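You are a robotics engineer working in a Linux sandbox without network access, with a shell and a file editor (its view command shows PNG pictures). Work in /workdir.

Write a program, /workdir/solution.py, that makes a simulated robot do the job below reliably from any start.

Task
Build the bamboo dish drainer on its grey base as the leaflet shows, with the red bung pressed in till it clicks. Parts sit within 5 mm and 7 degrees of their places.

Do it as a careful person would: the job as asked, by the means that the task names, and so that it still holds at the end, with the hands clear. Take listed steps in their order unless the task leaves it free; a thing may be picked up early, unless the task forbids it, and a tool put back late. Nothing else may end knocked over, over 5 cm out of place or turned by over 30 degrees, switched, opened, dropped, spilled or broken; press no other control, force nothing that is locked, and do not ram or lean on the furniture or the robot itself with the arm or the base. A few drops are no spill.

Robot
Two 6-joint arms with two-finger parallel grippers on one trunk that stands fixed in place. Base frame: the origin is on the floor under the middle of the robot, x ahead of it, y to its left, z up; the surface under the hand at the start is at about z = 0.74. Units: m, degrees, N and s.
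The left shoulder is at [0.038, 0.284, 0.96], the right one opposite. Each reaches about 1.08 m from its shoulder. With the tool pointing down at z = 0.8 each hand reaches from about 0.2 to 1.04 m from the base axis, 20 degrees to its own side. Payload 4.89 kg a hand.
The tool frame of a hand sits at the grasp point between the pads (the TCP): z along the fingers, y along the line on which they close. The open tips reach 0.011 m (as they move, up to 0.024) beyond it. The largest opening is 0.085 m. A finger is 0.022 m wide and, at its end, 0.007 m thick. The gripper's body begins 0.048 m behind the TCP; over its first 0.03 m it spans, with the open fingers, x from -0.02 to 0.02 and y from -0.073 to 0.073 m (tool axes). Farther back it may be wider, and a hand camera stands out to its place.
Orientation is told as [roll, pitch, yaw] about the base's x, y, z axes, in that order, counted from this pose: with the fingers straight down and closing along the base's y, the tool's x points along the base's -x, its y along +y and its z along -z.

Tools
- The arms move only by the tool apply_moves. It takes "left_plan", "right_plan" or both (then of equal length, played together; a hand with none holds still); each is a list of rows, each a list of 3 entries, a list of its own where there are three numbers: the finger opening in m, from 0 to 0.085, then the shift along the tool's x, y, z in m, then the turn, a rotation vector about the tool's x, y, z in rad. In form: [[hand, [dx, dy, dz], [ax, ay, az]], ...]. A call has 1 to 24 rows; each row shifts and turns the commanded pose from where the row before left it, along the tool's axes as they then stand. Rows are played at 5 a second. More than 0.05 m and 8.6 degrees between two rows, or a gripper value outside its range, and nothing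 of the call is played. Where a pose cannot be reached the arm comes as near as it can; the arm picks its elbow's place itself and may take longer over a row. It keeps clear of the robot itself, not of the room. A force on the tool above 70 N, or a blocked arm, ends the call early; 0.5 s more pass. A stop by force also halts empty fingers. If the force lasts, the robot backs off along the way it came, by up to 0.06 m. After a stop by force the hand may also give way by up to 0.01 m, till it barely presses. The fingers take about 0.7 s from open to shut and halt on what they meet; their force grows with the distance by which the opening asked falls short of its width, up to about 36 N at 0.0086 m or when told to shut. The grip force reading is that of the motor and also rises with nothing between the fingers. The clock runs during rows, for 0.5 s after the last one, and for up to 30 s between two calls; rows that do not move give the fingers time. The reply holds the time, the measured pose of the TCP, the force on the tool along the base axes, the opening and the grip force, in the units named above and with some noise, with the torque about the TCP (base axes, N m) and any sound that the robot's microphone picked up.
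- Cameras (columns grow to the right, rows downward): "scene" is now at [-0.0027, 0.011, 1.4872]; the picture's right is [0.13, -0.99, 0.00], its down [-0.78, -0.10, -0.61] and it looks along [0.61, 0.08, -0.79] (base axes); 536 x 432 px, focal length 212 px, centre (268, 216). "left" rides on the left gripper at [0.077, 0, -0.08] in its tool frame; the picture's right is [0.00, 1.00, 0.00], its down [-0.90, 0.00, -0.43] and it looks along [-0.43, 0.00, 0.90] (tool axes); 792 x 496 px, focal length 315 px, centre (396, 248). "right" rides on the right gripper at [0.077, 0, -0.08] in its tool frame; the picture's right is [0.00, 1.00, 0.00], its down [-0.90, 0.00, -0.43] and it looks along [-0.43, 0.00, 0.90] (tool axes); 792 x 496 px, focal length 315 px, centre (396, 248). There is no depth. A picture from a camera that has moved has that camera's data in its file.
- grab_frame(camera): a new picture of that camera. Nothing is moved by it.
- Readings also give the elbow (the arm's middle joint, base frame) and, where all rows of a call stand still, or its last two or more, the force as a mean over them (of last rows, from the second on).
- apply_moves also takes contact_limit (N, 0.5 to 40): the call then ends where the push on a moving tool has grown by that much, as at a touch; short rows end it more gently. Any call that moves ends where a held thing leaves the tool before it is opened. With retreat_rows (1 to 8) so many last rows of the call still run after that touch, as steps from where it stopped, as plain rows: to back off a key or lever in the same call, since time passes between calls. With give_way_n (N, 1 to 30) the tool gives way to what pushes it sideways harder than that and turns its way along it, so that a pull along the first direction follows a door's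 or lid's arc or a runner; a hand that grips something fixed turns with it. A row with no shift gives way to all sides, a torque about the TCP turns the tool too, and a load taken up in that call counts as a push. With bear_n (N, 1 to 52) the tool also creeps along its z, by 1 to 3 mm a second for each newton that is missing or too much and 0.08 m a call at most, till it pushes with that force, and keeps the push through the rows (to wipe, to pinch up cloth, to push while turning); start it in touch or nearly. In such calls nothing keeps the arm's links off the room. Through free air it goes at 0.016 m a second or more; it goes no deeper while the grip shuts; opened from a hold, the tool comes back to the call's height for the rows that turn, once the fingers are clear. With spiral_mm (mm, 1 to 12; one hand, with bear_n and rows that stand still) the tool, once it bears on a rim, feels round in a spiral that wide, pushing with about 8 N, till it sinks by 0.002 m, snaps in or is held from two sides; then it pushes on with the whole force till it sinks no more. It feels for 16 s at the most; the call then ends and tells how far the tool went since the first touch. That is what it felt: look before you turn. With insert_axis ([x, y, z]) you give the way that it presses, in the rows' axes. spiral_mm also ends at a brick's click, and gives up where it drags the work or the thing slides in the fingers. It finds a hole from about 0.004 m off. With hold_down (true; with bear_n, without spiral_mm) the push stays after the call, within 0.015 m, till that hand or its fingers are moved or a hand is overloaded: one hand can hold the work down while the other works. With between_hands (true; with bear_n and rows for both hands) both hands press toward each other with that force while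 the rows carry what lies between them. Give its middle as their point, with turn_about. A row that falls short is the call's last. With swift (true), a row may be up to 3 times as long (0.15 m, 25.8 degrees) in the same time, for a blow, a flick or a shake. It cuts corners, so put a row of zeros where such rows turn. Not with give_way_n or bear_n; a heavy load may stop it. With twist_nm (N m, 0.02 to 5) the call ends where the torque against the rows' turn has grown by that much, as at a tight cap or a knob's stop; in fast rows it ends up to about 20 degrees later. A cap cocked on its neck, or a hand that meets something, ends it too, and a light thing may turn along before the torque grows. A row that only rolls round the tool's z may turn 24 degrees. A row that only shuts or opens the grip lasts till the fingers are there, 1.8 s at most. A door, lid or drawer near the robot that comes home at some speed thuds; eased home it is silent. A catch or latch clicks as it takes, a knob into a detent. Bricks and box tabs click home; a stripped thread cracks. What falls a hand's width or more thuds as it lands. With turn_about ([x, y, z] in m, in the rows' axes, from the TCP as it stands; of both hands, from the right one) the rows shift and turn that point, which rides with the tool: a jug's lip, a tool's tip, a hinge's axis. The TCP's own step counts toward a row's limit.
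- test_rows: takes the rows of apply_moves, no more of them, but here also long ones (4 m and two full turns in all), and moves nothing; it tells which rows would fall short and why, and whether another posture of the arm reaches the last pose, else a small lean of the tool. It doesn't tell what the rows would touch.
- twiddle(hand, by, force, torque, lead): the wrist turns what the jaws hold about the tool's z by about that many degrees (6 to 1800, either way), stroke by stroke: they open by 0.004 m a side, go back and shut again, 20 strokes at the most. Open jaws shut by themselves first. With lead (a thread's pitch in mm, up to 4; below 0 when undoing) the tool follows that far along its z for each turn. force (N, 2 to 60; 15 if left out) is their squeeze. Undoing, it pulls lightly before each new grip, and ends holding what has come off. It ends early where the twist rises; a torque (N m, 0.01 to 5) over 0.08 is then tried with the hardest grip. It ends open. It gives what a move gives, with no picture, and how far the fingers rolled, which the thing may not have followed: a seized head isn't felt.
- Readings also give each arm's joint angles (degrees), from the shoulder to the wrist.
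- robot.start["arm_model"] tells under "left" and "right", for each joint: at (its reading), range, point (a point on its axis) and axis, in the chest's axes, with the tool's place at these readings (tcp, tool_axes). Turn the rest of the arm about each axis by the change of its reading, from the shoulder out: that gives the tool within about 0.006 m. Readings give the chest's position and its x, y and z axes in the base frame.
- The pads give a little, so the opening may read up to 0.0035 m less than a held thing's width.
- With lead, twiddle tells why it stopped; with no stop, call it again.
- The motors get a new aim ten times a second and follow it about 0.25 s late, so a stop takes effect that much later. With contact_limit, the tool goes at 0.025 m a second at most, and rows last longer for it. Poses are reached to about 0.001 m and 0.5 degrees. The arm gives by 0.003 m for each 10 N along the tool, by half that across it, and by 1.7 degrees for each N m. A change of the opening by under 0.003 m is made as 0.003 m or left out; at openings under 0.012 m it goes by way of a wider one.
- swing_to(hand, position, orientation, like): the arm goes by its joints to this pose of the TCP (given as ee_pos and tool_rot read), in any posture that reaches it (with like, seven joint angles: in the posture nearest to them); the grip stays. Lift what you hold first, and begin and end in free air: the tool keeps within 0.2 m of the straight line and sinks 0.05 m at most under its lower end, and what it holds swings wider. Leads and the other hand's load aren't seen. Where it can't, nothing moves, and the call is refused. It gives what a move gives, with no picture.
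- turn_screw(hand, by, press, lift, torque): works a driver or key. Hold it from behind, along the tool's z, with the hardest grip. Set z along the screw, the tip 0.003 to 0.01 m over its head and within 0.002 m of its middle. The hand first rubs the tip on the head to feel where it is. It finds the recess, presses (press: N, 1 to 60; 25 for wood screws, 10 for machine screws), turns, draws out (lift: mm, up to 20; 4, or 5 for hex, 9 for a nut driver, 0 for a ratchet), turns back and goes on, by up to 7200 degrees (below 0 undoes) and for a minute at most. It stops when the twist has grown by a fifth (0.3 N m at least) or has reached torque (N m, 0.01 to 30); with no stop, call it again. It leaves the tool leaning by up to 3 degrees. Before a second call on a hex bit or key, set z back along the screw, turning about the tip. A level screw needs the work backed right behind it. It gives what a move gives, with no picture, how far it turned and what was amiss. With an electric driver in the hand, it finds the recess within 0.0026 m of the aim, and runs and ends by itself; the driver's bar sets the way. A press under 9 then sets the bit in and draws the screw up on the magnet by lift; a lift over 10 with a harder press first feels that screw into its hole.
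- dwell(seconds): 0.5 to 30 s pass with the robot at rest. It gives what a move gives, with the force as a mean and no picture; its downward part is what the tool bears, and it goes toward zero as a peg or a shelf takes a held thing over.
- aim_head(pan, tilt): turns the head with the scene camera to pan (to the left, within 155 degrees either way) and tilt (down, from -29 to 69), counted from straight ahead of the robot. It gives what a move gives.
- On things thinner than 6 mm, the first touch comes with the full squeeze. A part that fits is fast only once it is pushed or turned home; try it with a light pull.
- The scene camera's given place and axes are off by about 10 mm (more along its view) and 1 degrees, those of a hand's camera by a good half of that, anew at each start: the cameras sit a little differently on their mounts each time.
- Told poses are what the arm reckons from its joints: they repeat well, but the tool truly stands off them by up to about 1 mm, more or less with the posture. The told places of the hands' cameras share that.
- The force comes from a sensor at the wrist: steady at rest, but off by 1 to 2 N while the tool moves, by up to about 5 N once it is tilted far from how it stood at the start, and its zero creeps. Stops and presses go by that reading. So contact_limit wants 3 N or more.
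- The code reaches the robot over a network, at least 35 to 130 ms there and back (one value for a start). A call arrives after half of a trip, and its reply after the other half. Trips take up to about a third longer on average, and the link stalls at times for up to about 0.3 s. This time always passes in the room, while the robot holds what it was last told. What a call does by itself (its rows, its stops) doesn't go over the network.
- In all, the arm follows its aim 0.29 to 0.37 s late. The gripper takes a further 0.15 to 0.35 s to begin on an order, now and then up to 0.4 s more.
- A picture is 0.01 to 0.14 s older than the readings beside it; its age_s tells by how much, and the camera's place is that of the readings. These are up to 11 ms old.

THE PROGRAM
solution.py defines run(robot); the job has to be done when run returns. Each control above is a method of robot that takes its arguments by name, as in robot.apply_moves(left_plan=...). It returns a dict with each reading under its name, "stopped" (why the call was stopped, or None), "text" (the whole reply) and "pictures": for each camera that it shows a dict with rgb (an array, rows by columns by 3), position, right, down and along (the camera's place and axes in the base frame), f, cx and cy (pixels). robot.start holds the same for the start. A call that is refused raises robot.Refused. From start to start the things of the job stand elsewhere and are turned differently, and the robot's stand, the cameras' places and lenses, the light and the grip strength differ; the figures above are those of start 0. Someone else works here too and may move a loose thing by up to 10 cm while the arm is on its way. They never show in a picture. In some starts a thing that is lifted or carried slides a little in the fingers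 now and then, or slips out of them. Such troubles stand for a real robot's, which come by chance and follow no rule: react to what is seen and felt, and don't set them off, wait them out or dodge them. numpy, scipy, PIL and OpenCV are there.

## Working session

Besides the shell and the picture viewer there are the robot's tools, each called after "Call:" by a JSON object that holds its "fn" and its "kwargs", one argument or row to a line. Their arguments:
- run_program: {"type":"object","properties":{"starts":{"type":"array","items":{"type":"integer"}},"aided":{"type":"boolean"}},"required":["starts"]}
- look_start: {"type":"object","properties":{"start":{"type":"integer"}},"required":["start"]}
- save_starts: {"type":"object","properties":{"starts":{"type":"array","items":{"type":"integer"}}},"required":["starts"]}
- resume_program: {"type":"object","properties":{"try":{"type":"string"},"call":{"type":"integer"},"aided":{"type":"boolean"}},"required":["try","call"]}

Start 0 reads:
time_s: 0.0
left_ee_pos: [0.6125, 0.1942, 1.0201]
left_tool_rot: [-0.1, 0.1, 0.0]
left_force: [0.0, 0.0, 0.0]
left_wrist_torque: [0.0, 0.0, 0.0]
left_finger_gap: 0.0852
left_grip_force: 0.0
left_joint angles: [9.2, 14.4, 0.0, 91.9, 106.2, 89.9, 9.2]
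left_elbow: [0.1631, 0.396, 1.372]
right_ee_pos: [0.5618, -0.3561, 1.04]
right_tool_rot: [0.0, 0.0, 0.1]
right_force: [0.0, 0.0, 0.0]
right_wrist_torque: [0.0, 0.0, 0.0]
right_finger_gap: 0.0852
right_grip_force: 0.0
right_joint angles: [-8.1, 1.3, 0.0, 104.0, 105.2, 90.0, -8.2]
right_elbow: [0.0701, -0.414, 1.385]
chest position: [-0.0002, -0.0001, 0.9602]
chest axes: [[1.0, 0.0004, 0.0], [-0.0004, 1.0, 0.0], [0.0, 0.0, 1.0]]
head pan, tilt: [7.5, 52.3]
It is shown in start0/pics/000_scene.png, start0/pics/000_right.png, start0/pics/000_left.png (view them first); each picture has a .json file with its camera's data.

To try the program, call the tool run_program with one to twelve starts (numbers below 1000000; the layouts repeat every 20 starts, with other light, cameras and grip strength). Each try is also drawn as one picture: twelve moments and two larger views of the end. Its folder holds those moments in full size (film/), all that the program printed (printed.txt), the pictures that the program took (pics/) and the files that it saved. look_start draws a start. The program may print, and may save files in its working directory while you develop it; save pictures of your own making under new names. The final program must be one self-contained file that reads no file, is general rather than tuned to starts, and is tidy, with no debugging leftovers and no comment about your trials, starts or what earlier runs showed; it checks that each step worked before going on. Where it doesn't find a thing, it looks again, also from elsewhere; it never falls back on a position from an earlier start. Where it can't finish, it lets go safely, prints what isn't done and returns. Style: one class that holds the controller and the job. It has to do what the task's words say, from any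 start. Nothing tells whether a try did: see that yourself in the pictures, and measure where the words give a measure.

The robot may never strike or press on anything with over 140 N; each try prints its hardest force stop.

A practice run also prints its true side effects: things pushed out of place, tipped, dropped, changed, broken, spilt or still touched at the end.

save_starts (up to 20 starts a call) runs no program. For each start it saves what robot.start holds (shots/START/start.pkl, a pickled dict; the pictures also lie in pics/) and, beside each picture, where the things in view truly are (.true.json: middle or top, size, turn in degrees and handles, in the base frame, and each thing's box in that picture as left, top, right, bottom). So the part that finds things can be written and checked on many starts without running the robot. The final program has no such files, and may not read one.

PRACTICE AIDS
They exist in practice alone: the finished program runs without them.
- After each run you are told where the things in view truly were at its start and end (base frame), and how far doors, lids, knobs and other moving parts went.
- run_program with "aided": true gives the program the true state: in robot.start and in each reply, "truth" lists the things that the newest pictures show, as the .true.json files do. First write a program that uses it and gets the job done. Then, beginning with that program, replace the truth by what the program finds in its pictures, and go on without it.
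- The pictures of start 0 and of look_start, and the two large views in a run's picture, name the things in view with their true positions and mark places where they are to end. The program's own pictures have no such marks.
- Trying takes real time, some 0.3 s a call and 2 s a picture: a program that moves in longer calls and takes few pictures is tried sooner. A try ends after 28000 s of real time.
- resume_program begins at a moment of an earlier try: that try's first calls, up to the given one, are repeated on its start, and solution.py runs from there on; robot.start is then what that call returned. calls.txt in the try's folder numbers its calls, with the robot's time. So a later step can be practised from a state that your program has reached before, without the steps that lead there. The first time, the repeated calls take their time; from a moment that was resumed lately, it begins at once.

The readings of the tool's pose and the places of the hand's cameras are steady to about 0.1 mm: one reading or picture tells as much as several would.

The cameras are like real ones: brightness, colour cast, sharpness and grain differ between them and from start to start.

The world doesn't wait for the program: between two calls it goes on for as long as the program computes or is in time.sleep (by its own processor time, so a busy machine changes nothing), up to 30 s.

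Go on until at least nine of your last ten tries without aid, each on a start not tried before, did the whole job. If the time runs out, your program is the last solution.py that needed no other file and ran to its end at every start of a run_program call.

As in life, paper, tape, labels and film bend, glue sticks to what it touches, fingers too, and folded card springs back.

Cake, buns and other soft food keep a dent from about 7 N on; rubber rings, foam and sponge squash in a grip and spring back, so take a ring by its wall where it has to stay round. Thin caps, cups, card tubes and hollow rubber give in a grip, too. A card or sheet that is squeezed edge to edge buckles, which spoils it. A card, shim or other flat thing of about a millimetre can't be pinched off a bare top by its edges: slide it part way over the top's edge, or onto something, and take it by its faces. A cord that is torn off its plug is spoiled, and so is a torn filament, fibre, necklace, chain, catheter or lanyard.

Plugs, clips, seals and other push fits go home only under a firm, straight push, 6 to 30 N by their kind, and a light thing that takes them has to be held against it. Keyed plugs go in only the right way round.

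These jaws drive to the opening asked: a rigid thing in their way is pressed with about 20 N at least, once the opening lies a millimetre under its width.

```bash
cd /workdir; ls -laR . | head -50; cat start0/pics/*.json; nproc; free -g; python3 -V; pip list 2>/dev/null
```

```text
.:
total 16
drwxr-xr-x  4 agent agent 4096 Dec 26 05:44 .
drwxr-xr-x 22 root  root  4096 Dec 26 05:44 ..
drwxr-xr-x  2 agent agent 4096 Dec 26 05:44 pics
drwxr-xr-x  3 agent agent 4096 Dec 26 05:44 start0

./pics:
total 8
drwxr-xr-x 2 agent agent 4096 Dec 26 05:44 .
drwxr-xr-x 4 agent agent 4096 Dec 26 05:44 ..

./start0:
total 12
drwxr-xr-x 3 agent agent 4096 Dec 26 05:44 .
drwxr-xr-x 4 agent agent 4096 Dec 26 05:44 ..
drwxr-xr-x 2 agent agent 4096 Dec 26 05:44 pics

./start0/pics:
total 1420
drwxr-xr-x 2 agent agent   4096 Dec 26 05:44 .
drwxr-xr-x 3 agent agent   4096 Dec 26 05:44 ..
-rw-r--r-- 1 agent agent    196 Jan  1  1970 000_left.json
-rw-r--r-- 1 agent agent 538739 Jan  1  1970 000_left.png
-rw-r--r-- 1 agent agent    195 Jan  1  1970 000_right.json
-rw-r--r-- 1 agent agent 509415 Jan  1  1970 000_right.png
-rw-r--r-- 1 agent agent    198 Jan  1  1970 000_scene.json
-rw-r--r-- 1 agent agent 377585 Jan  1  1970 000_scene.png
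{"position": [0.5351, 0.1946, 1.1015], "right": [-0.0001, 1.0, -0.0025], "down": [0.9024, 0.0012, 0.4309], "along": [0.4309, -0.0022, -0.9024], "f": 315.4, "cx": 396.0, "cy": 248.0, "age_s": 0.05}{"position": [0.4848, -0.3563, 1.1196], "right": [-0.0009, 1.0, -0.0016], "down": [0.902, 0.0015, 0.4316], "along": [0.4316, -0.001, -0.902], "f": 315.4, "cx": 396.0, "cy": 248.0, "age_s": 0.041}{"position": [-0.0027, 0.011, 1.4872], "right": [0.1316, -0.9913, 0.0], "down": [-0.7839, -0.1041, -0.6121], "along": [0.6067, 0.0805, -0.7908], "f": 212.5, "cx": 268.0, "cy": 216.0, "age_s": 0.031}2
               total        used        free      shared  buff/cache   available
Mem:               3           0           3           0           0           3
Swap:              0           0           0
Python 3.13.15
```

View /workdir/start0/pics/000_scene.png

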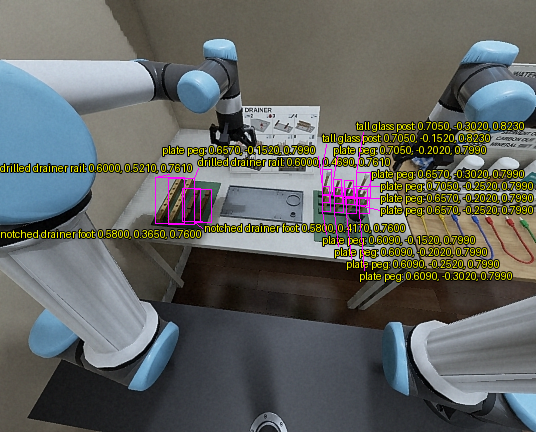

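View /workdir/start0/pics/000_right.png

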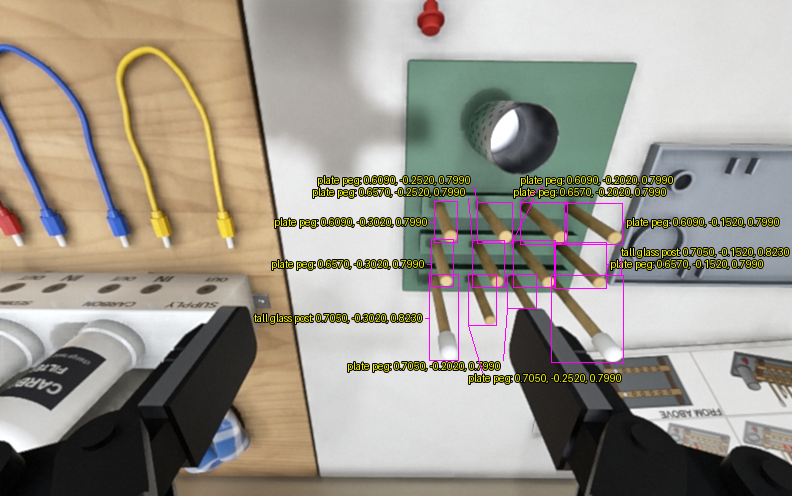

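View /workdir/start0/pics/000_left.png

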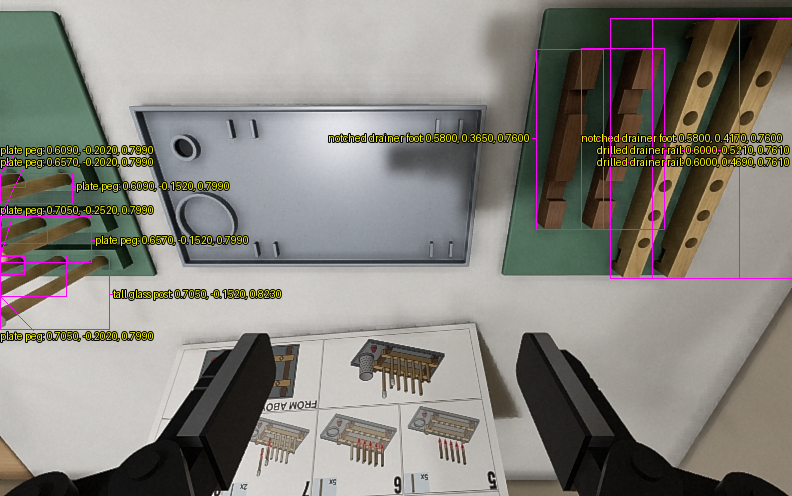

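Call:
{"fn": "save_starts", "kwargs": {
  "starts": [0,1,2,3,4,5,6,7,8,9,10,11,12,13,14,15,16,17,18,19]
}}

```text
shots/0: start.pkl, pics/000_scene.true.json, pics/000_right.true.json, pics/000_left.true.json
shots/1: start.pkl, pics/000_scene.true.json, pics/000_right.true.json, pics/000_left.true.json
shots/2: start.pkl, pics/000_scene.true.json, pics/000_right.true.json, pics/000_left.true.json
shots/3: start.pkl, pics/000_scene.true.json, pics/000_right.true.json, pics/000_left.true.json
shots/4: start.pkl, pics/000_scene.true.json, pics/000_right.true.json, pics/000_left.true.json
shots/5: start.pkl, pics/000_scene.true.json, pics/000_right.true.json, pics/000_left.true.json
shots/6: start.pkl, pics/000_scene.true.json, pics/000_right.true.json, pics/000_left.true.json
shots/7: start.pkl, pics/000_scene.true.json, pics/000_right.true.json, pics/000_left.true.json
shots/8: start.pkl, pics/000_scene.true.json, pics/000_right.true.json, pics/000_left.true.json
shots/9: start.pkl, pics/000_scene.true.json, pics/000_right.true.json, pics/000_left.true.json
shots/10: start.pkl, pics/000_scene.true.json, pics/000_right.true.json, pics/000_left.true.json
shots/11: start.pkl, pics/000_scene.true.json, pics/000_right.true.json, pics/000_left.true.json
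shots/12: start.pkl, pics/000_scene.true.json, pics/000_right.true.json, pics/000_left.true.json
shots/13: start.pkl, pics/000_scene.true.json, pics/000_right.true.json, pics/000_left.true.json
shots/14: start.pkl, pics/000_scene.true.json, pics/000_right.true.json, pics/000_left.true.json
shots/15: start.pkl, pics/000_scene.true.json, pics/000_right.true.json, pics/000_left.true.json
shots/16: start.pkl, pics/000_scene.true.json, pics/000_right.true.json, pics/000_left.true.json
shots/17: start.pkl, pics/000_scene.true.json, pics/000_right.true.json, pics/000_left.true.json
shots/18: start.pkl, pics/000_scene.true.json, pics/000_right.true.json, pics/000_left.true.json
shots/19: start.pkl, pics/000_scene.true.json, pics/000_right.true.json, pics/000_left.true.json
```

Call:
{"fn": "look_start", "kwargs": {
  "start": 1
}}

```text
time_s: 0.0
left_ee_pos: [0.5608, 0.007, 1.0394]
left_tool_rot: [0.0, 0.0, 0.0]
left_force: [0.0, 0.0, 0.0]
left_wrist_torque: [0.0, 0.0, 0.0]
left_finger_gap: 0.0853
left_grip_force: 0.1
left_joint angles: [27.6, 20.8, 0.0, 80.4, 101.2, 90.0, 27.6]
left_elbow: [0.1901, 0.344, 1.357]
right_ee_pos: [0.557, -0.4546, 0.985]
right_tool_rot: [0.0, 0.0, 0.0]
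right_force: [0.0, 0.0, 0.0]
right_wrist_torque: [0.0, 0.0, 0.0]
right_finger_gap: 0.0853
right_grip_force: 0.0
right_joint angles: [-19.6, 2.8, 0.0, 110.9, 113.7, 90.0, -19.6]
right_elbow: [0.082, -0.4199, 1.3838]
chest position: [-0.0, -0.0001, 0.9601]
chest axes: [[1.0, 0.0, 0.0], [0.0, 1.0, 0.0], [0.0, 0.0, 1.0]]
head pan, tilt: [-1.6, 46.5]
pictures: runs/002_start1/pics/000_scene.png, runs/002_start1/pics/000_right.png, runs/002_start1/pics/000_left.png
```

```bash
cd /workdir; ls -R shots/0 runs; for c in scene left right; do echo $c; cat shots/0/pics/000_$c.true.json; echo; done; python3 -c "
import pickle
d=pickle.load(open('shots/0/start.pkl','rb'))
for k,v in d.items():
    if k!='pictures': print(k,':',v)
print({k:{a:(b if a!='rgb' else b.shape) for a,b in v.items()} for k,v in d['pictures'].items()})
import numpy,scipy,cv2,PIL; print(numpy.__version__,scipy.__version__,cv2.__version__,PIL.__version__)
"; python3 -c "import matplotlib; print('mpl')"; python3 -c "import numba"; python3 -c "import torch"; which gcc g++
```

```text
runs:
002_start1

runs/002_start1:
pics

runs/002_start1/pics:
000_left.json
000_left.png
000_right.json
000_right.png
000_scene.json
000_scene.png

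shots/0:
pics
start.pkl

shots/0/pics:
000_left.json
000_left.png
000_left.true.json
000_right.json
000_right.png
000_right.true.json
000_scene.json
000_scene.png
000_scene.true.json
scene
{"time_s": 0.0, "things": [{"name": "notched drainer foot", "centre": [0.58, 0.417, 0.76], "size": [0.018, 0.168, 0.024], "yaw": -90.0, "tilt": 0, "foot_top_z": [0.748, 0.772], "box": [182, 188, 200, 221]}, {"name": "drilled drainer rail", "centre": [0.6, 0.521, 0.761], "size": [0.25, 0.02, 0.026], "yaw": 0.0, "tilt": 0, "foot_top_z": [0.748, 0.774], "box": [155, 177, 184, 223]}, {"name": "notched drainer foot", "centre": [0.58, 0.365, 0.76], "size": [0.018, 0.168, 0.024], "yaw": -90.0, "tilt": 0, "foot_top_z": [0.748, 0.772], "box": [194, 189, 211, 222]}, {"name": "drilled drainer rail", "centre": [0.6, 0.469, 0.761], "size": [0.25, 0.02, 0.026], "yaw": 0.0, "tilt": 0, "foot_top_z": [0.748, 0.774], "box": [168, 178, 194, 224]}, {"name": "plate peg", "centre": [0.705, -0.202, 0.799], "size": [0.012, 0.012, 0.1], "yaw": -90.0, "tilt": 0, "foot_top_z": [0.749, 0.849], "box": [333, 179, 341, 195]}, {"name": "plate peg", "centre": [0.705, -0.252, 0.799], "size": [0.012, 0.012, 0.1], "yaw": -90.0, "tilt": 0, "foot_top_z": [0.749, 0.849], "box": [344, 180, 353, 196]}, {"name": "plate peg", "centre": [0.657, -0.152, 0.799], "size": [0.012, 0.012, 0.1], "yaw": -90.0, "tilt": 0, "foot_top_z": [0.749, 0.849], "box": [322, 186, 329, 202]}, {"name": "plate peg", "centre": [0.657, -0.202, 0.799], "size": [0.012, 0.012, 0.1], "yaw": -90.0, "tilt": 0, "foot_top_z": [0.749, 0.849], "box": [334, 187, 342, 203]}, {"name": "plate peg", "centre": [0.657, -0.252, 0.799], "size": [0.012, 0.012, 0.1], "yaw": -90.0, "tilt": 0, "foot_top_z": [0.749, 0.849], "box": [345, 188, 354, 204]}, {"name": "tall glass post",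 "centre": [0.705, -0.152, 0.823], "size": [0.017, 0.017, 0.149], "yaw": -90.0, "tilt": 0, "foot_top_z": [0.749, 0.898], "box": [322, 169, 331, 194]}, {"name": "plate peg", "centre": [0.657, -0.302, 0.799], "size": [0.012, 0.012, 0.1], "yaw": -90.0, "tilt": 0, "foot_top_z": [0.749, 0.849], "box": [357, 189, 367, 205]}, {"name": "plate peg", "centre": [0.609, -0.152, 0.799], "size": [0.012, 0.012, 0.1], "yaw": -90.0, "tilt": 0, "foot_top_z": [0.749, 0.849], "box": [322, 195, 330, 211]}, {"name": "plate peg", "centre": [0.609, -0.202, 0.799], "size": [0.012, 0.012, 0.1], "yaw": -90.0, "tilt": 0, "foot_top_z": [0.749, 0.849], "box": [334, 196, 343, 212]}, {"name": "plate peg", "centre": [0.609, -0.252, 0.799], "size": [0.012, 0.012, 0.1], "yaw": -90.0, "tilt": 0, "foot_top_z": [0.749, 0.849], "box": [346, 197, 356, 213]}, {"name": "plate peg", "centre": [0.609, -0.302, 0.799], "size": [0.012, 0.012, 0.1], "yaw": -90.0, "tilt": 0, "foot_top_z": [0.749, 0.849], "box": [359, 198, 369, 213]}, {"name": "tall glass post", "centre": [0.705, -0.302, 0.823], "size": [0.017, 0.017, 0.149], "yaw": -90.0, "tilt": 0, "foot_top_z": [0.749, 0.898], "box": [356, 172, 370, 197]}]}
left
{"time_s": 0.0, "things": [{"name": "notched drainer foot", "centre": [0.58, 0.417, 0.76], "size": [0.018, 0.168, 0.024], "yaw": -90.0, "tilt": 0, "foot_top_z": [0.748, 0.772], "box": [581, 48, 664, 229]}, {"name": "drilled drainer rail", "centre": [0.6, 0.521, 0.761], "size": [0.25, 0.02, 0.026], "yaw": 0.0, "tilt": 0, "foot_top_z": [0.748, 0.774], "box": [652, 18, 792, 278]}, {"name": "notched drainer foot", "centre": [0.58, 0.365, 0.76], "size": [0.018, 0.168, 0.024], "yaw": -90.0, "tilt": 0, "foot_top_z": [0.748, 0.772], "box": [536, 49, 603, 229]}, {"name": "drilled drainer rail", "centre": [0.6, 0.469,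 0.761], "size": [0.25, 0.02, 0.026], "yaw": 0.0, "tilt": 0, "foot_top_z": [0.748, 0.774], "box": [610, 18, 739, 278]}, {"name": "plate peg", "centre": [0.705, -0.202, 0.799], "size": [0.012, 0.012, 0.1], "yaw": -90.0, "tilt": 0, "foot_top_z": [0.749, 0.849], "box": [0, 255, 66, 296]}, {"name": "plate peg", "centre": [0.705, -0.252, 0.799], "size": [0.012, 0.012, 0.1], "yaw": -90.0, "tilt": 0, "foot_top_z": [0.749, 0.849], "box": [0, 256, 24, 274]}, {"name": "plate peg", "centre": [0.657, -0.152, 0.799], "size": [0.012, 0.012, 0.1], "yaw": -90.0, "tilt": 0, "foot_top_z": [0.749, 0.849], "box": [0, 216, 91, 262]}, {"name": "plate peg", "centre": [0.657, -0.202, 0.799], "size": [0.012, 0.012, 0.1], "yaw": -90.0, "tilt": 0, "foot_top_z": [0.749, 0.849], "box": [0, 216, 47, 243]}, {"name": "plate peg", "centre": [0.657, -0.252, 0.799], "size": [0.012, 0.012, 0.1], "yaw": -90.0, "tilt": 0, "foot_top_z": [0.749, 0.849]}, {"name": "tall glass post", "centre": [0.705, -0.152, 0.823], "size": [0.017, 0.017, 0.149], "yaw": -90.0, "tilt": 0, "foot_top_z": [0.749, 0.898], "box": [0, 255, 109, 329]}, {"name": "plate peg", "centre": [0.657, -0.302, 0.799], "size": [0.012, 0.012, 0.1], "yaw": -90.0, "tilt": 0, "foot_top_z": [0.749, 0.849]}, {"name": "plate peg", "centre": [0.609, -0.152, 0.799], "size": [0.012, 0.012, 0.1], "yaw": -90.0, "tilt": 0, "foot_top_z": [0.749, 0.849], "box": [0, 173, 72, 203]}, {"name": "plate peg", "centre": [0.609, -0.202, 0.799], "size": [0.012, 0.012, 0.1], "yaw": -90.0, "tilt": 0, "foot_top_z": [0.749, 0.849], "box": [0, 173, 25, 187]}, {"name": "plate peg", "centre": [0.609, -0.252, 0.799], "size": [0.012, 0.012, 0.1], "yaw": -90.0, "tilt": 0, "foot_top_z": [0.749, 0.849]}, {"name": "plate peg", "centre": [0.609, -0.302, 0.799], "size": [0.012, 0.012, 0.1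], "yaw": -90.0, "tilt": 0, "foot_top_z": [0.749, 0.849]}, {"name": "tall glass post", "centre": [0.705, -0.302, 0.823], "size": [0.017, 0.017, 0.149], "yaw": -90.0, "tilt": 0, "foot_top_z": [0.749, 0.898]}]}
right
{"time_s": 0.0, "things": [{"name": "notched drainer foot", "centre": [0.58, 0.417, 0.76], "size": [0.018, 0.168, 0.024], "yaw": -90.0, "tilt": 0, "foot_top_z": [0.748, 0.772]}, {"name": "drilled drainer rail", "centre": [0.6, 0.521, 0.761], "size": [0.25, 0.02, 0.026], "yaw": 0.0, "tilt": 0, "foot_top_z": [0.748, 0.774]}, {"name": "notched drainer foot", "centre": [0.58, 0.365, 0.76], "size": [0.018, 0.168, 0.024], "yaw": -90.0, "tilt": 0, "foot_top_z": [0.748, 0.772]}, {"name": "drilled drainer rail", "centre": [0.6, 0.469, 0.761], "size": [0.25, 0.02, 0.026], "yaw": 0.0, "tilt": 0, "foot_top_z": [0.748, 0.774]}, {"name": "plate peg", "centre": [0.705, -0.202, 0.799], "size": [0.012, 0.012, 0.1], "yaw": -90.0, "tilt": 0, "foot_top_z": [0.749, 0.849], "box": [507, 274, 536, 308]}, {"name": "plate peg", "centre": [0.705, -0.252, 0.799], "size": [0.012, 0.012, 0.1], "yaw": -90.0, "tilt": 0, "foot_top_z": [0.749, 0.849], "box": [468, 274, 496, 325]}, {"name": "plate peg", "centre": [0.657, -0.152, 0.799], "size": [0.012, 0.012, 0.1], "yaw": -90.0, "tilt": 0, "foot_top_z": [0.749, 0.849], "box": [554, 242, 606, 288]}, {"name": "plate peg", "centre": [0.657, -0.202, 0.799], "size": [0.012, 0.012, 0.1], "yaw": -90.0, "tilt": 0, "foot_top_z": [0.749, 0.849], "box": [513, 240, 555, 287]}, {"name": "plate peg", "centre": [0.657, -0.252, 0.799], "size": [0.012, 0.012, 0.1], "yaw": -90.0, "tilt": 0, "foot_top_z": [0.749, 0.849], "box": [472, 240, 504, 287]}, {"name": "tall glass post", "centre": [0.705, -0.152, 0.823], "size": [0.017, 0.017, 0.149], "yaw": -90.0, "tilt":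 0, "foot_top_z": [0.749, 0.898], "box": [551, 275, 623, 362]}, {"name": "plate peg", "centre": [0.657, -0.302, 0.799], "size": [0.012, 0.012, 0.1], "yaw": -90.0, "tilt": 0, "foot_top_z": [0.749, 0.849], "box": [431, 239, 453, 286]}, {"name": "plate peg", "centre": [0.609, -0.152, 0.799], "size": [0.012, 0.012, 0.1], "yaw": -90.0, "tilt": 0, "foot_top_z": [0.749, 0.849], "box": [564, 203, 622, 244]}, {"name": "plate peg", "centre": [0.609, -0.202, 0.799], "size": [0.012, 0.012, 0.1], "yaw": -90.0, "tilt": 0, "foot_top_z": [0.749, 0.849], "box": [520, 202, 567, 244]}, {"name": "plate peg", "centre": [0.609, -0.252, 0.799], "size": [0.012, 0.012, 0.1], "yaw": -90.0, "tilt": 0, "foot_top_z": [0.749, 0.849], "box": [477, 202, 512, 243]}, {"name": "plate peg", "centre": [0.609, -0.302, 0.799], "size": [0.012, 0.012, 0.1], "yaw": -90.0, "tilt": 0, "foot_top_z": [0.749, 0.849], "box": [434, 201, 457, 242]}, {"name": "tall glass post", "centre": [0.705, -0.302, 0.823], "size": [0.017, 0.017, 0.149], "yaw": -90.0, "tilt": 0, "foot_top_z": [0.749, 0.898], "box": [429, 274, 458, 360]}]}
stopped : None
text : time_s: 0.0
left_ee_pos: [0.6125, 0.1942, 1.0201]
left_tool_rot: [-0.1, 0.1, 0.0]
left_force: [0.0, 0.0, 0.0]
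left_wrist_torque: [0.0, 0.0, 0.0]
left_finger_gap: 0.0852
left_grip_force: 0.0
left_joint angles: [9.2, 14.4, 0.0, 91.9, 106.2, 89.9, 9.2]
left_elbow: [0.1631, 0.396, 1.372]
right_ee_pos: [0.5618, -0.3561, 1.04]
right_tool_rot: [0.0, 0.0, 0.1]
right_force: [0.0, 0.0, 0.0]
right_wrist_torque: [0.0, 0.0, 0.0]
right_finger_gap: 0.0852
right_grip_force: 0.0
right_joint angles: [-8.1, 1.3, 0.0, 104.0, 105.2, 90.0, -8.2]
right_elbow: [0.0701, -0.414, 1.385]
chest position: [-0.0002, -0.0001, 0.9602]
chest axes: [[1.0, 0.0004, 0.0], [-0.0004, 1.0, 0.0], [0.0, 0.0, 1.0]]
head pan, tilt: [7.5, 52.3]
time_s : 0.0
left_ee_pos : [0.6125, 0.1942, 1.0201]
left_tool_rot : [-0.1, 0.1, 0.0]
left_force : [0.0, 0.0, 0.0]
left_wrist_torque : [0.0, 0.0, 0.0]
left_finger_gap : 0.0852
left_grip_force : 0.0
left_joint angles : [9.2, 14.4, 0.0, 91.9, 106.2, 89.9, 9.2]
left_elbow : [0.1631, 0.396, 1.372]
right_ee_pos : [0.5618, -0.3561, 1.04]
right_tool_rot : [0.0, 0.0, 0.1]
right_force : [0.0, 0.0, 0.0]
right_wrist_torque : [0.0, 0.0, 0.0]
right_finger_gap : 0.0852
right_grip_force : 0.0
right_joint angles : [-8.1, 1.3, 0.0, 104.0, 105.2, 90.0, -8.2]
right_elbow : [0.0701, -0.414, 1.385]
chest position : [-0.0002, -0.0001, 0.9602]
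chest axes : [[1.0, 0.0004, 0.0], [-0.0004, 1.0, 0.0], [0.0, 0.0, 1.0]]
head pan, tilt : [7.5, 52.3]
arm_model : {'left': {'at': [9.23, 14.38, 0.0, 91.86, 106.18, 89.92, 9.22], 'range': [[-170.0, 170.0], [-95.0, 112.0], [0.0, 0.0], [2.0, 164.0], [-66.0, 273.0], [-170.0, 170.0], [-175.0, 175.0]], 'point': [[0.06, 0.42, 0.0], [0.0379, 0.2838, 0.0], [0.0379, 0.2838, 0.0], [0.1631, 0.3962, 0.4117], [0.5346, 0.3358, 0.3021], [0.5142, 0.2104, 0.3021], [0.6128, 0.1943, 0.202]], 'axis': [[0.0, 0.0, -1.0], [0.1604, 0.9871, 0.0], [0.0, 0.0, 0.0], [0.1604, 0.9871, 0.0], [-0.1604, -0.9871, 0.0], [0.9871, -0.1604, -0.001], [0.0012, 0.0011, 1.0]], 'slides': [False, False, False, False, False, False, False], 'tcp': [0.6126, 0.1941, 0.0599], 'tool_axes': [[-1.0, 0.0002, 0.0012], [0.0002, 1.0, -0.0011], [-0.0012, -0.0011, -1.0]]}, 'right': {'at': [-8.12, 1.27, 0.0, 103.95, 105.22, 90.01, -8.17], 'range': [[-170.0, 170.0], [-95.0, 112.0], [0.0, 0.0], [2.0, 164.0], [-66.0, 273.0], [-170.0, 170.0], [-175.0, 175.0]], 'point': [[0.06, -0.42, 0.0], [0.0795, -0.2834, 0.0], [0.0795, -0.2834, 0.0], [0.0703, -0.4144, 0.4249], [0.4448, -0.4679, 0.322], [0.4627, -0.3421, 0.322], [0.5617, -0.3563, 0.2219]], 'axis': [[0.0, 0.0, 1.0], [0.1413, 0.99, 0.0], [0.0, 0.0, 0.0], [0.1413, 0.99, 0.0], [-0.1413, -0.99, 0.0], [-0.99, 0.1413, 0.0001], [-0.0001, -0.0002, -1.0]], 'slides': [False, False, False, False, False, False, False], 'tcp': [0.5617, -0.3563, 0.0799], 'tool_axes': [[-1.0, -0.0007, 0.0001], [-0.0007, 1.0, -0.0002], [-0.0001, -0.0002, -1.0]]}}
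{'scene': {'position': array([-0.0027,  0.011 ,  1.4872]), 'right': array([ 0.1316, -0.9913,  0.    ]), 'down': array([-0.7839, -0.1041, -0.6121]), 'along': array([ 0.6067,  0.0805, -0.7908]), 'f': 212.5, 'cx': 268.0, 'cy': 216.0, 'age_s': 0.031, 'rgb': (432, 536, 3)}, 'right': {'position': array([ 0.4848, -0.3563,  1.1196]), 'right': array([-9.0e-04,  1.0e+00, -1.6e-03]), 'down': array([0.902 , 0.0015, 0.4316]), 'along': array([ 0.4316, -0.001 , -0.902 ]), 'f': 315.4, 'cx': 396.0, 'cy': 248.0, 'age_s': 0.041, 'rgb': (496, 792, 3)}, 'left': {'position': array([0.5351, 0.1946, 1.1015]), 'right': array([-1.0e-04,  1.0e+00, -2.5e-03]), 'down': array([0.9024, 0.0012, 0.4309]), 'along': array([ 0.4309, -0.0022, -0.9024]), 'f': 315.4, 'cx': 396.0, 'cy': 248.0, 'age_s': 0.05, 'rgb': (496, 792, 3)}}
2.3.5 1.16.1 4.12.0 12.3.0Traceback (most recent call last):
  File "<string>", line 1, in <module>
    import matplotlib; print('mpl')
    ^^^^^^^^^^^^^^^^^
ModuleNotFoundError: No module named 'matplotlib'
Traceback (most recent call last):
  File "<string>", line 1, in <module>
    import numba
ModuleNotFoundError: No module named 'numba'
Traceback (most recent call last):
  File "<string>", line 1, in <module>
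    import torch
ModuleNotFoundError: No module named 'torch'
which: no gcc in (/usr/local/sbin:/usr/local/bin:/usr/sbin:/usr/bin:/sbin:/bin)
which: no g++ in (/usr/local/sbin:/usr/local/bin:/usr/sbin:/usr/bin:/sbin:/bin)
```

View /workdir/runs/002_start1/pics/000_scene.png

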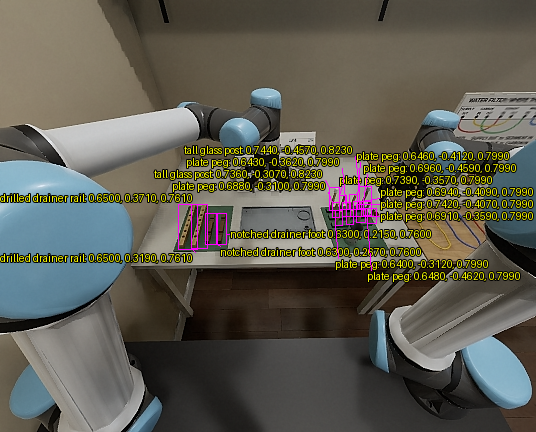

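```bash
cd /workdir; mkdir -p tools v; cat > tools/sheet.py <<'E'
import pickle, json, numpy as np
from PIL import Image, ImageDraw
for cam,crop,sc in (('scene',(130,80,430,280),1.6),('left',None,.5),('right',None,.5)):
    ims=[]
    for s in range(20):
        d=pickle.load(open(f'shots/{s}/start.pkl','rb'))
        im=Image.fromarray(d['pictures'][cam]['rgb'])
        if crop: im=im.crop(crop)
        im=im.resize((int(im.width*sc),int(im.height*sc)),Image.LANCZOS)
        ImageDraw.Draw(im).text((3,3),str(s),fill=(255,255,0))
        ims.append(im)
    w,h=ims[0].size
    S=Image.new('RGB',(w*4,h*5))
    for i,im in enumerate(ims): S.paste(im,((i%4)*w,(i//4)*h))
    S.save(f'v/sheet_{cam}.png')
for s in range(20):
    d=pickle.load(open(f'shots/{s}/start.pkl','rb'))
    t=json.load(open(f'shots/{s}/pics/000_scene.true.json'))['things']
    print(s,d['left_ee_pos'],d['right_ee_pos'],d['head pan, tilt'],d['chest position'],[round(d['pictures'][c]['f']) for c in ('scene','left','right')])
    for n in sorted(set(x['name'] for x in t)):
        l=[x for x in t if x['name']==n]
        print('   ',n,len(l),l[0]['size'],[(x['centre'],x['yaw']) for x in l][:2])
E
python3 tools/sheet.py
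```

```text
0 [0.6125, 0.1942, 1.0201] [0.5618, -0.3561, 1.04] [7.5, 52.3] [-0.0002, -0.0001, 0.9602] [212, 315, 315]
    drilled drainer rail 2 [0.25, 0.02, 0.026] [([0.6, 0.521, 0.761], 0.0), ([0.6, 0.469, 0.761], 0.0)]
    notched drainer foot 2 [0.018, 0.168, 0.024] [([0.58, 0.417, 0.76], -90.0), ([0.58, 0.365, 0.76], -90.0)]
    plate peg 10 [0.012, 0.012, 0.1] [([0.705, -0.202, 0.799], -90.0), ([0.705, -0.252, 0.799], -90.0)]
    tall glass post 2 [0.017, 0.017, 0.149] [([0.705, -0.152, 0.823], -90.0), ([0.705, -0.302, 0.823], -90.0)]
1 [0.5608, 0.007, 1.0394] [0.557, -0.4546, 0.985] [-1.6, 46.5] [-0.0, -0.0001, 0.9601] [213, 315, 315]
    drilled drainer rail 2 [0.25, 0.02, 0.026] [([0.65, 0.371, 0.761], 0.0), ([0.65, 0.319, 0.761], 0.0)]
    notched drainer foot 2 [0.018, 0.168, 0.024] [([0.63, 0.267, 0.76], -90.0), ([0.63, 0.215, 0.76], -90.0)]
    plate peg 10 [0.012, 0.012, 0.1] [([0.739, -0.357, 0.799], -87.0), ([0.742, -0.407, 0.799], -87.0)]
    tall glass post 2 [0.017, 0.017, 0.149] [([0.736, -0.307, 0.823], -87.0), ([0.744, -0.457, 0.823], -87.0)]
2 [0.6375, 0.2553, 1.0092] [0.6535, -0.4145, 1.0418] [9.6, 53.5] [-0.0, 0.0001, 0.9599] [252, 315, 315]
    drilled drainer rail 2 [0.25, 0.02, 0.026] [([0.55, 0.521, 0.761], 0.0), ([0.55, 0.469, 0.761], 0.0)]
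    notched drainer foot 2 [0.018, 0.168, 0.024] [([0.53, 0.417, 0.76], -90.0), ([0.53, 0.365, 0.76], -90.0)]
    plate peg 10 [0.012, 0.012, 0.1] [([0.636, -0.207, 0.799], -91.0), ([0.636, -0.257, 0.799], -91.0)]
    tall glass post 2 [0.017, 0.017, 0.149] [([0.637, -0.157, 0.823], -91.0), ([0.635, -0.307, 0.823], -91.0)]
3 [0.6577, 0.1552, 1.0027] [0.5478, -0.3847, 1.056] [3.9, 49.0] [0.0, 0.0002, 0.96] [245, 315, 315]
    drilled drainer rail 2 [0.25, 0.02, 0.026] [([0.6, 0.471, 0.761], 0.0), ([0.6, 0.419, 0.761], 0.0)]
    notched drainer foot 2 [0.018, 0.168, 0.024] [([0.589, 0.507, 0.76], -89.0), ([0.58, 0.315, 0.76], -90.0)]
    plate peg 10 [0.012, 0.012, 0.1] [([0.677, -0.224, 0.799], -90.0), ([0.677, -0.274, 0.799], -90.0)]
    tall glass post 2 [0.017, 0.017, 0.149] [([0.677, -0.174, 0.823], -90.0), ([0.677, -0.324, 0.823], -90.0)]
4 [0.557, 0.0619, 1.0835] [0.4269, -0.4132, 1.021] [-2.1, 50.0] [-0.0, 0.0001, 0.9601] [268, 315, 315]
    drilled drainer rail 2 [0.25, 0.02, 0.026] [([0.55, 0.421, 0.761], 0.0), ([0.55, 0.369, 0.761], 0.0)]
    notched drainer foot 2 [0.018, 0.168, 0.024] [([0.53, 0.317, 0.76], -90.0), ([0.53, 0.265, 0.76], -90.0)]
    plate peg 10 [0.012, 0.012, 0.1] [([0.659, -0.293, 0.799], -89.0), ([0.66, -0.343, 0.799], -89.0)]
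    tall glass post 2 [0.017, 0.017, 0.149] [([0.658, -0.243, 0.823], -89.0), ([0.66, -0.393, 0.823], -89.0)]
5 [0.5512, 0.1024, 0.9896] [0.5376, -0.3712, 1.0087] [6.8, 51.5] [0.0, 0.0001, 0.96] [219, 315, 315]
    drilled drainer rail 2 [0.25, 0.02, 0.026] [([0.6, 0.521, 0.761], 0.0), ([0.6, 0.469, 0.761], 0.0)]
    notched drainer foot 2 [0.018, 0.168, 0.024] [([0.58, 0.417, 0.76], -90.0), ([0.58, 0.365, 0.76], -90.0)]
    plate peg 10 [0.012, 0.012, 0.1] [([0.698, -0.183, 0.799], -81.0), ([0.706, -0.233, 0.799], -81.0)]
    tall glass post 2 [0.017, 0.017, 0.149] [([0.691, -0.134, 0.823], -81.0), ([0.714, -0.282, 0.823], -81.0)]
6 [0.5569, 0.0672, 1.0471] [0.6081, -0.4991, 1.0265] [0.0, 39.1] [0.0, -0.0001, 0.96] [274, 315, 315]
    drilled drainer rail 2 [0.25, 0.02, 0.026] [([0.703, 0.423, 0.761], -3.0), ([0.701, 0.371, 0.761], -3.0)]
    notched drainer foot 2 [0.018, 0.168, 0.024] [([0.678, 0.32, 0.76], -93.0), ([0.693, 0.259, 0.76], -107.0)]
    plate peg 10 [0.012, 0.012, 0.1] [([0.802, -0.292, 0.799], -93.0), ([0.8, -0.342, 0.799], -93.0)]
    tall glass post 2 [0.017, 0.017, 0.149] [([0.805, -0.242, 0.823], -93.0), ([0.797, -0.392, 0.823], -93.0)]
7 [0.5551, 0.076, 1.0513] [0.4931, -0.3933, 0.976] [-0.3, 53.2] [-0.0001, 0.0, 0.96] [232, 315, 315]
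    drilled drainer rail 2 [0.25, 0.02, 0.026] [([0.562, 0.472, 0.753], -1.0), ([0.55, 0.369, 0.761], 0.0)]
    notched drainer foot 2 [0.018, 0.168, 0.024] [([0.53, 0.317, 0.76], -90.0), ([0.53, 0.265, 0.76], -90.0)]
    plate peg 10 [0.012, 0.012, 0.1] [([0.633, -0.303, 0.799], -94.0), ([0.629, -0.353, 0.799], -94.0)]
    tall glass post 2 [0.017, 0.017, 0.149] [([0.636, -0.253, 0.823], -94.0), ([0.626, -0.403, 0.823], -94.0)]
8 [0.5537, 0.0829, 1.0695] [0.547, -0.4068, 0.9833] [-0.5, 52.9] [0.0, -0.0001, 0.9599] [207, 315, 315]
    drilled drainer rail 2 [0.25, 0.02, 0.026] [([0.5, 0.421, 0.761], 0.0), ([0.5, 0.369, 0.761], 0.0)]
    notched drainer foot 2 [0.018, 0.168, 0.024] [([0.481, 0.486, 0.752], 100.0), ([0.471, 0.274, 0.76], -124.0)]
    plate peg 10 [0.012, 0.012, 0.1] [([0.595, -0.281, 0.799], -83.0), ([0.601, -0.33, 0.799], -83.0)]
    tall glass post 2 [0.017, 0.017, 0.149] [([0.59, -0.231, 0.823], -83.0), ([0.607, -0.38, 0.823], -83.0)]
9 [0.5542, 0.079, 1.0251] [0.4881, -0.4118, 1.0056] [-5.7, 53.5] [0.0002, -0.0001, 0.9599] [221, 315, 315]
    drilled drainer rail 2 [0.25, 0.02, 0.026] [([0.5, 0.421, 0.761], 0.0), ([0.5, 0.369, 0.761], 0.0)]
    notched drainer foot 2 [0.018, 0.168, 0.024] [([0.48, 0.317, 0.76], -90.0), ([0.48, 0.265, 0.76], -90.0)]
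    plate peg 10 [0.012, 0.012, 0.1] [([0.607, -0.306, 0.799], -85.0), ([0.612, -0.356, 0.799], -85.0)]
    tall glass post 2 [0.017, 0.017, 0.149] [([0.603, -0.257, 0.823], -85.0), ([0.616, -0.406, 0.823], -85.0)]
10 [0.5436, 0.1375, 1.0168] [0.5011, -0.403, 1.0163] [1.3, 51.8] [-0.0001, 0.0001, 0.96] [204, 315, 315]
    drilled drainer rail 2 [0.25, 0.02, 0.026] [([0.55, 0.471, 0.761], 0.0), ([0.55, 0.419, 0.761], 0.0)]
    notched drainer foot 2 [0.018, 0.168, 0.024] [([0.53, 0.367, 0.76], -90.0), ([0.518, 0.3, 0.76], -80.0)]
    plate peg 10 [0.012, 0.012, 0.1] [([0.62, -0.243, 0.799], -88.0), ([0.622, -0.293, 0.799], -88.0)]
    tall glass post 2 [0.017, 0.017, 0.149] [([0.618, -0.193, 0.823], -88.0), ([0.623, -0.343, 0.823], -88.0)]
11 [0.5548, 0.0777, 1.0593] [0.4845, -0.3697, 1.0682] [0.9, 46.0] [0.0, 0.0002, 0.9598] [213, 315, 315]
    drilled drainer rail 2 [0.25, 0.02, 0.026] [([0.655, 0.442, 0.761], -4.0), ([0.651, 0.391, 0.761], -4.0)]
    notched drainer foot 2 [0.018, 0.168, 0.024] [([0.628, 0.34, 0.76], -94.0), ([0.624, 0.288, 0.76], -94.0)]
    plate peg 10 [0.012, 0.012, 0.1] [([0.748, -0.285, 0.799], -86.0), ([0.751, -0.335, 0.799], -86.0)]
    tall glass post 2 [0.017, 0.017, 0.149] [([0.745, -0.235, 0.823], -86.0), ([0.755, -0.385, 0.823], -86.0)]
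12 [0.6539, 0.1557, 1.0438] [0.6455, -0.4191, 1.0405] [6.2, 49.2] [0.0, 0.0001, 0.9599] [201, 315, 315]
    drilled drainer rail 2 [0.25, 0.02, 0.026] [([0.656, 0.512, 0.761], -5.0), ([0.651, 0.461, 0.761], -5.0)]
    notched drainer foot 2 [0.018, 0.168, 0.024] [([0.627, 0.411, 0.76], -95.0), ([0.622, 0.359, 0.76], -95.0)]
    plate peg 10 [0.012, 0.012, 0.1] [([0.758, -0.187, 0.799], -92.0), ([0.755, -0.237, 0.799], -92.0)]
    tall glass post 2 [0.017, 0.017, 0.149] [([0.76, -0.137, 0.823], -92.0), ([0.753, -0.287, 0.823], -92.0)]
13 [0.5388, 0.1546, 1.0591] [0.5362, -0.2605, 1.0667] [5.6, 50.0] [-0.0003, 0.0001, 0.9601] [269, 315, 315]
    drilled drainer rail 2 [0.25, 0.02, 0.026] [([0.65, 0.521, 0.761], 0.0), ([0.65, 0.469, 0.761], 0.0)]
    notched drainer foot 2 [0.018, 0.168, 0.024] [([0.63, 0.417, 0.76], -90.0), ([0.63, 0.365, 0.76], -90.0)]
    plate peg 10 [0.012, 0.012, 0.1] [([0.747, -0.193, 0.799], -87.0), ([0.75, -0.243, 0.799], -87.0)]
    tall glass post 2 [0.017, 0.017, 0.149] [([0.745, -0.143, 0.823], -87.0), ([0.752, -0.293, 0.823], -87.0)]
14 [0.5521, 0.0952, 1.0278] [0.6639, -0.4232, 1.077] [5.9, 54.6] [-0.0, -0.0001, 0.9599] [223, 315, 315]
    drilled drainer rail 2 [0.25, 0.02, 0.026] [([0.553, 0.475, 0.761], -3.0), ([0.55, 0.423, 0.761], -3.0)]
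    notched drainer foot 2 [0.018, 0.168, 0.024] [([0.527, 0.373, 0.76], -93.0), ([0.524, 0.321, 0.76], -93.0)]
    plate peg 10 [0.012, 0.012, 0.1] [([0.628, -0.231, 0.799], -88.0), ([0.63, -0.281, 0.799], -88.0)]
    tall glass post 2 [0.017, 0.017, 0.149] [([0.626, -0.181, 0.823], -88.0), ([0.632, -0.331, 0.823], -88.0)]
15 [0.6041, 0.1116, 1.0665] [0.5607, -0.4174, 0.9782] [-0.2, 50.7] [0.0002, -0.0001, 0.9599] [234, 315, 315]
    drilled drainer rail 2 [0.25, 0.02, 0.026] [([0.55, 0.471, 0.761], 0.0), ([0.55, 0.419, 0.761], 0.0)]
    notched drainer foot 2 [0.018, 0.168, 0.024] [([0.53, 0.367, 0.76], -90.0), ([0.523, 0.292, 0.76], 81.0)]
    plate peg 10 [0.012, 0.012, 0.1] [([0.634, -0.239, 0.799], -87.0), ([0.637, -0.289, 0.799], -87.0)]
    tall glass post 2 [0.017, 0.017, 0.149] [([0.631, -0.189, 0.823], -87.0), ([0.64, -0.339, 0.823], -87.0)]
16 [0.5438, 0.1369, 0.979] [0.5297, -0.3306, 1.0628] [5.7, 52.3] [-0.0001, 0.0, 0.96] [258, 315, 315]
    drilled drainer rail 2 [0.25, 0.02, 0.026] [([0.555, 0.518, 0.761], -5.0), ([0.55, 0.466, 0.761], -5.0)]
    notched drainer foot 2 [0.018, 0.168, 0.024] [([0.526, 0.416, 0.76], -95.0), ([0.521, 0.364, 0.76], -95.0)]
    plate peg 10 [0.012, 0.012, 0.1] [([0.64, -0.2, 0.799], -81.0), ([0.647, -0.249, 0.799], -81.0)]
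    tall glass post 2 [0.017, 0.017, 0.149] [([0.632, -0.15, 0.823], -81.0), ([0.655, -0.299, 0.823], -81.0)]
17 [0.6766, 0.2361, 1.0445] [0.6206, -0.3766, 1.0105] [8.9, 48.6] [0.0, -0.0002, 0.9601] [202, 315, 315]
    drilled drainer rail 2 [0.25, 0.02, 0.026] [([0.7, 0.521, 0.761], 0.0), ([0.7, 0.469, 0.761], 0.0)]
    notched drainer foot 2 [0.018, 0.168, 0.024] [([0.68, 0.417, 0.76], -90.0), ([0.699, 0.582, 0.749], 88.0)]
    plate peg 10 [0.012, 0.012, 0.1] [([0.805, -0.202, 0.799], -90.0), ([0.805, -0.252, 0.799], -90.0)]
    tall glass post 2 [0.017, 0.017, 0.149] [([0.805, -0.152, 0.823], -90.0), ([0.805, -0.302, 0.823], -90.0)]
18 [0.5498, 0.107, 1.0772] [0.5906, -0.3892, 1.0145] [-7.1, 37.0] [0.0, -0.0, 0.96] [268, 315, 315]
    drilled drainer rail 2 [0.25, 0.02, 0.026] [([0.7, 0.371, 0.761], 0.0), ([0.7, 0.319, 0.761], 0.0)]
    notched drainer foot 2 [0.018, 0.168, 0.024] [([0.63, 0.255, 0.76], 87.0), ([0.68, 0.215, 0.76], -90.0)]
    plate peg 10 [0.012, 0.012, 0.1] [([0.806, -0.35, 0.799], -95.0), ([0.801, -0.4, 0.799], -95.0)]
    tall glass post 2 [0.017, 0.017, 0.149] [([0.81, -0.301, 0.823], -95.0), ([0.797, -0.45, 0.823], -95.0)]
19 [0.5349, 0.1671, 1.0754] [0.614, -0.374, 1.0576] [10.1, 53.7] [0.0001, 0.0, 0.96] [252, 315, 315]
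    drilled drainer rail 2 [0.25, 0.02, 0.026] [([0.555, 0.55, 0.761], 159.0), ([0.55, 0.469, 0.761], 0.0)]
    notched drainer foot 2 [0.018, 0.168, 0.024] [([0.53, 0.417, 0.76], -90.0), ([0.54, 0.354, 0.76], 77.0)]
    plate peg 10 [0.012, 0.012, 0.1] [([0.633, -0.181, 0.799], -87.0), ([0.635, -0.23, 0.799], -87.0)]
    tall glass post 2 [0.017, 0.017, 0.149] [([0.63, -0.131, 0.823], -87.0), ([0.638, -0.28, 0.823], -87.0)]
```

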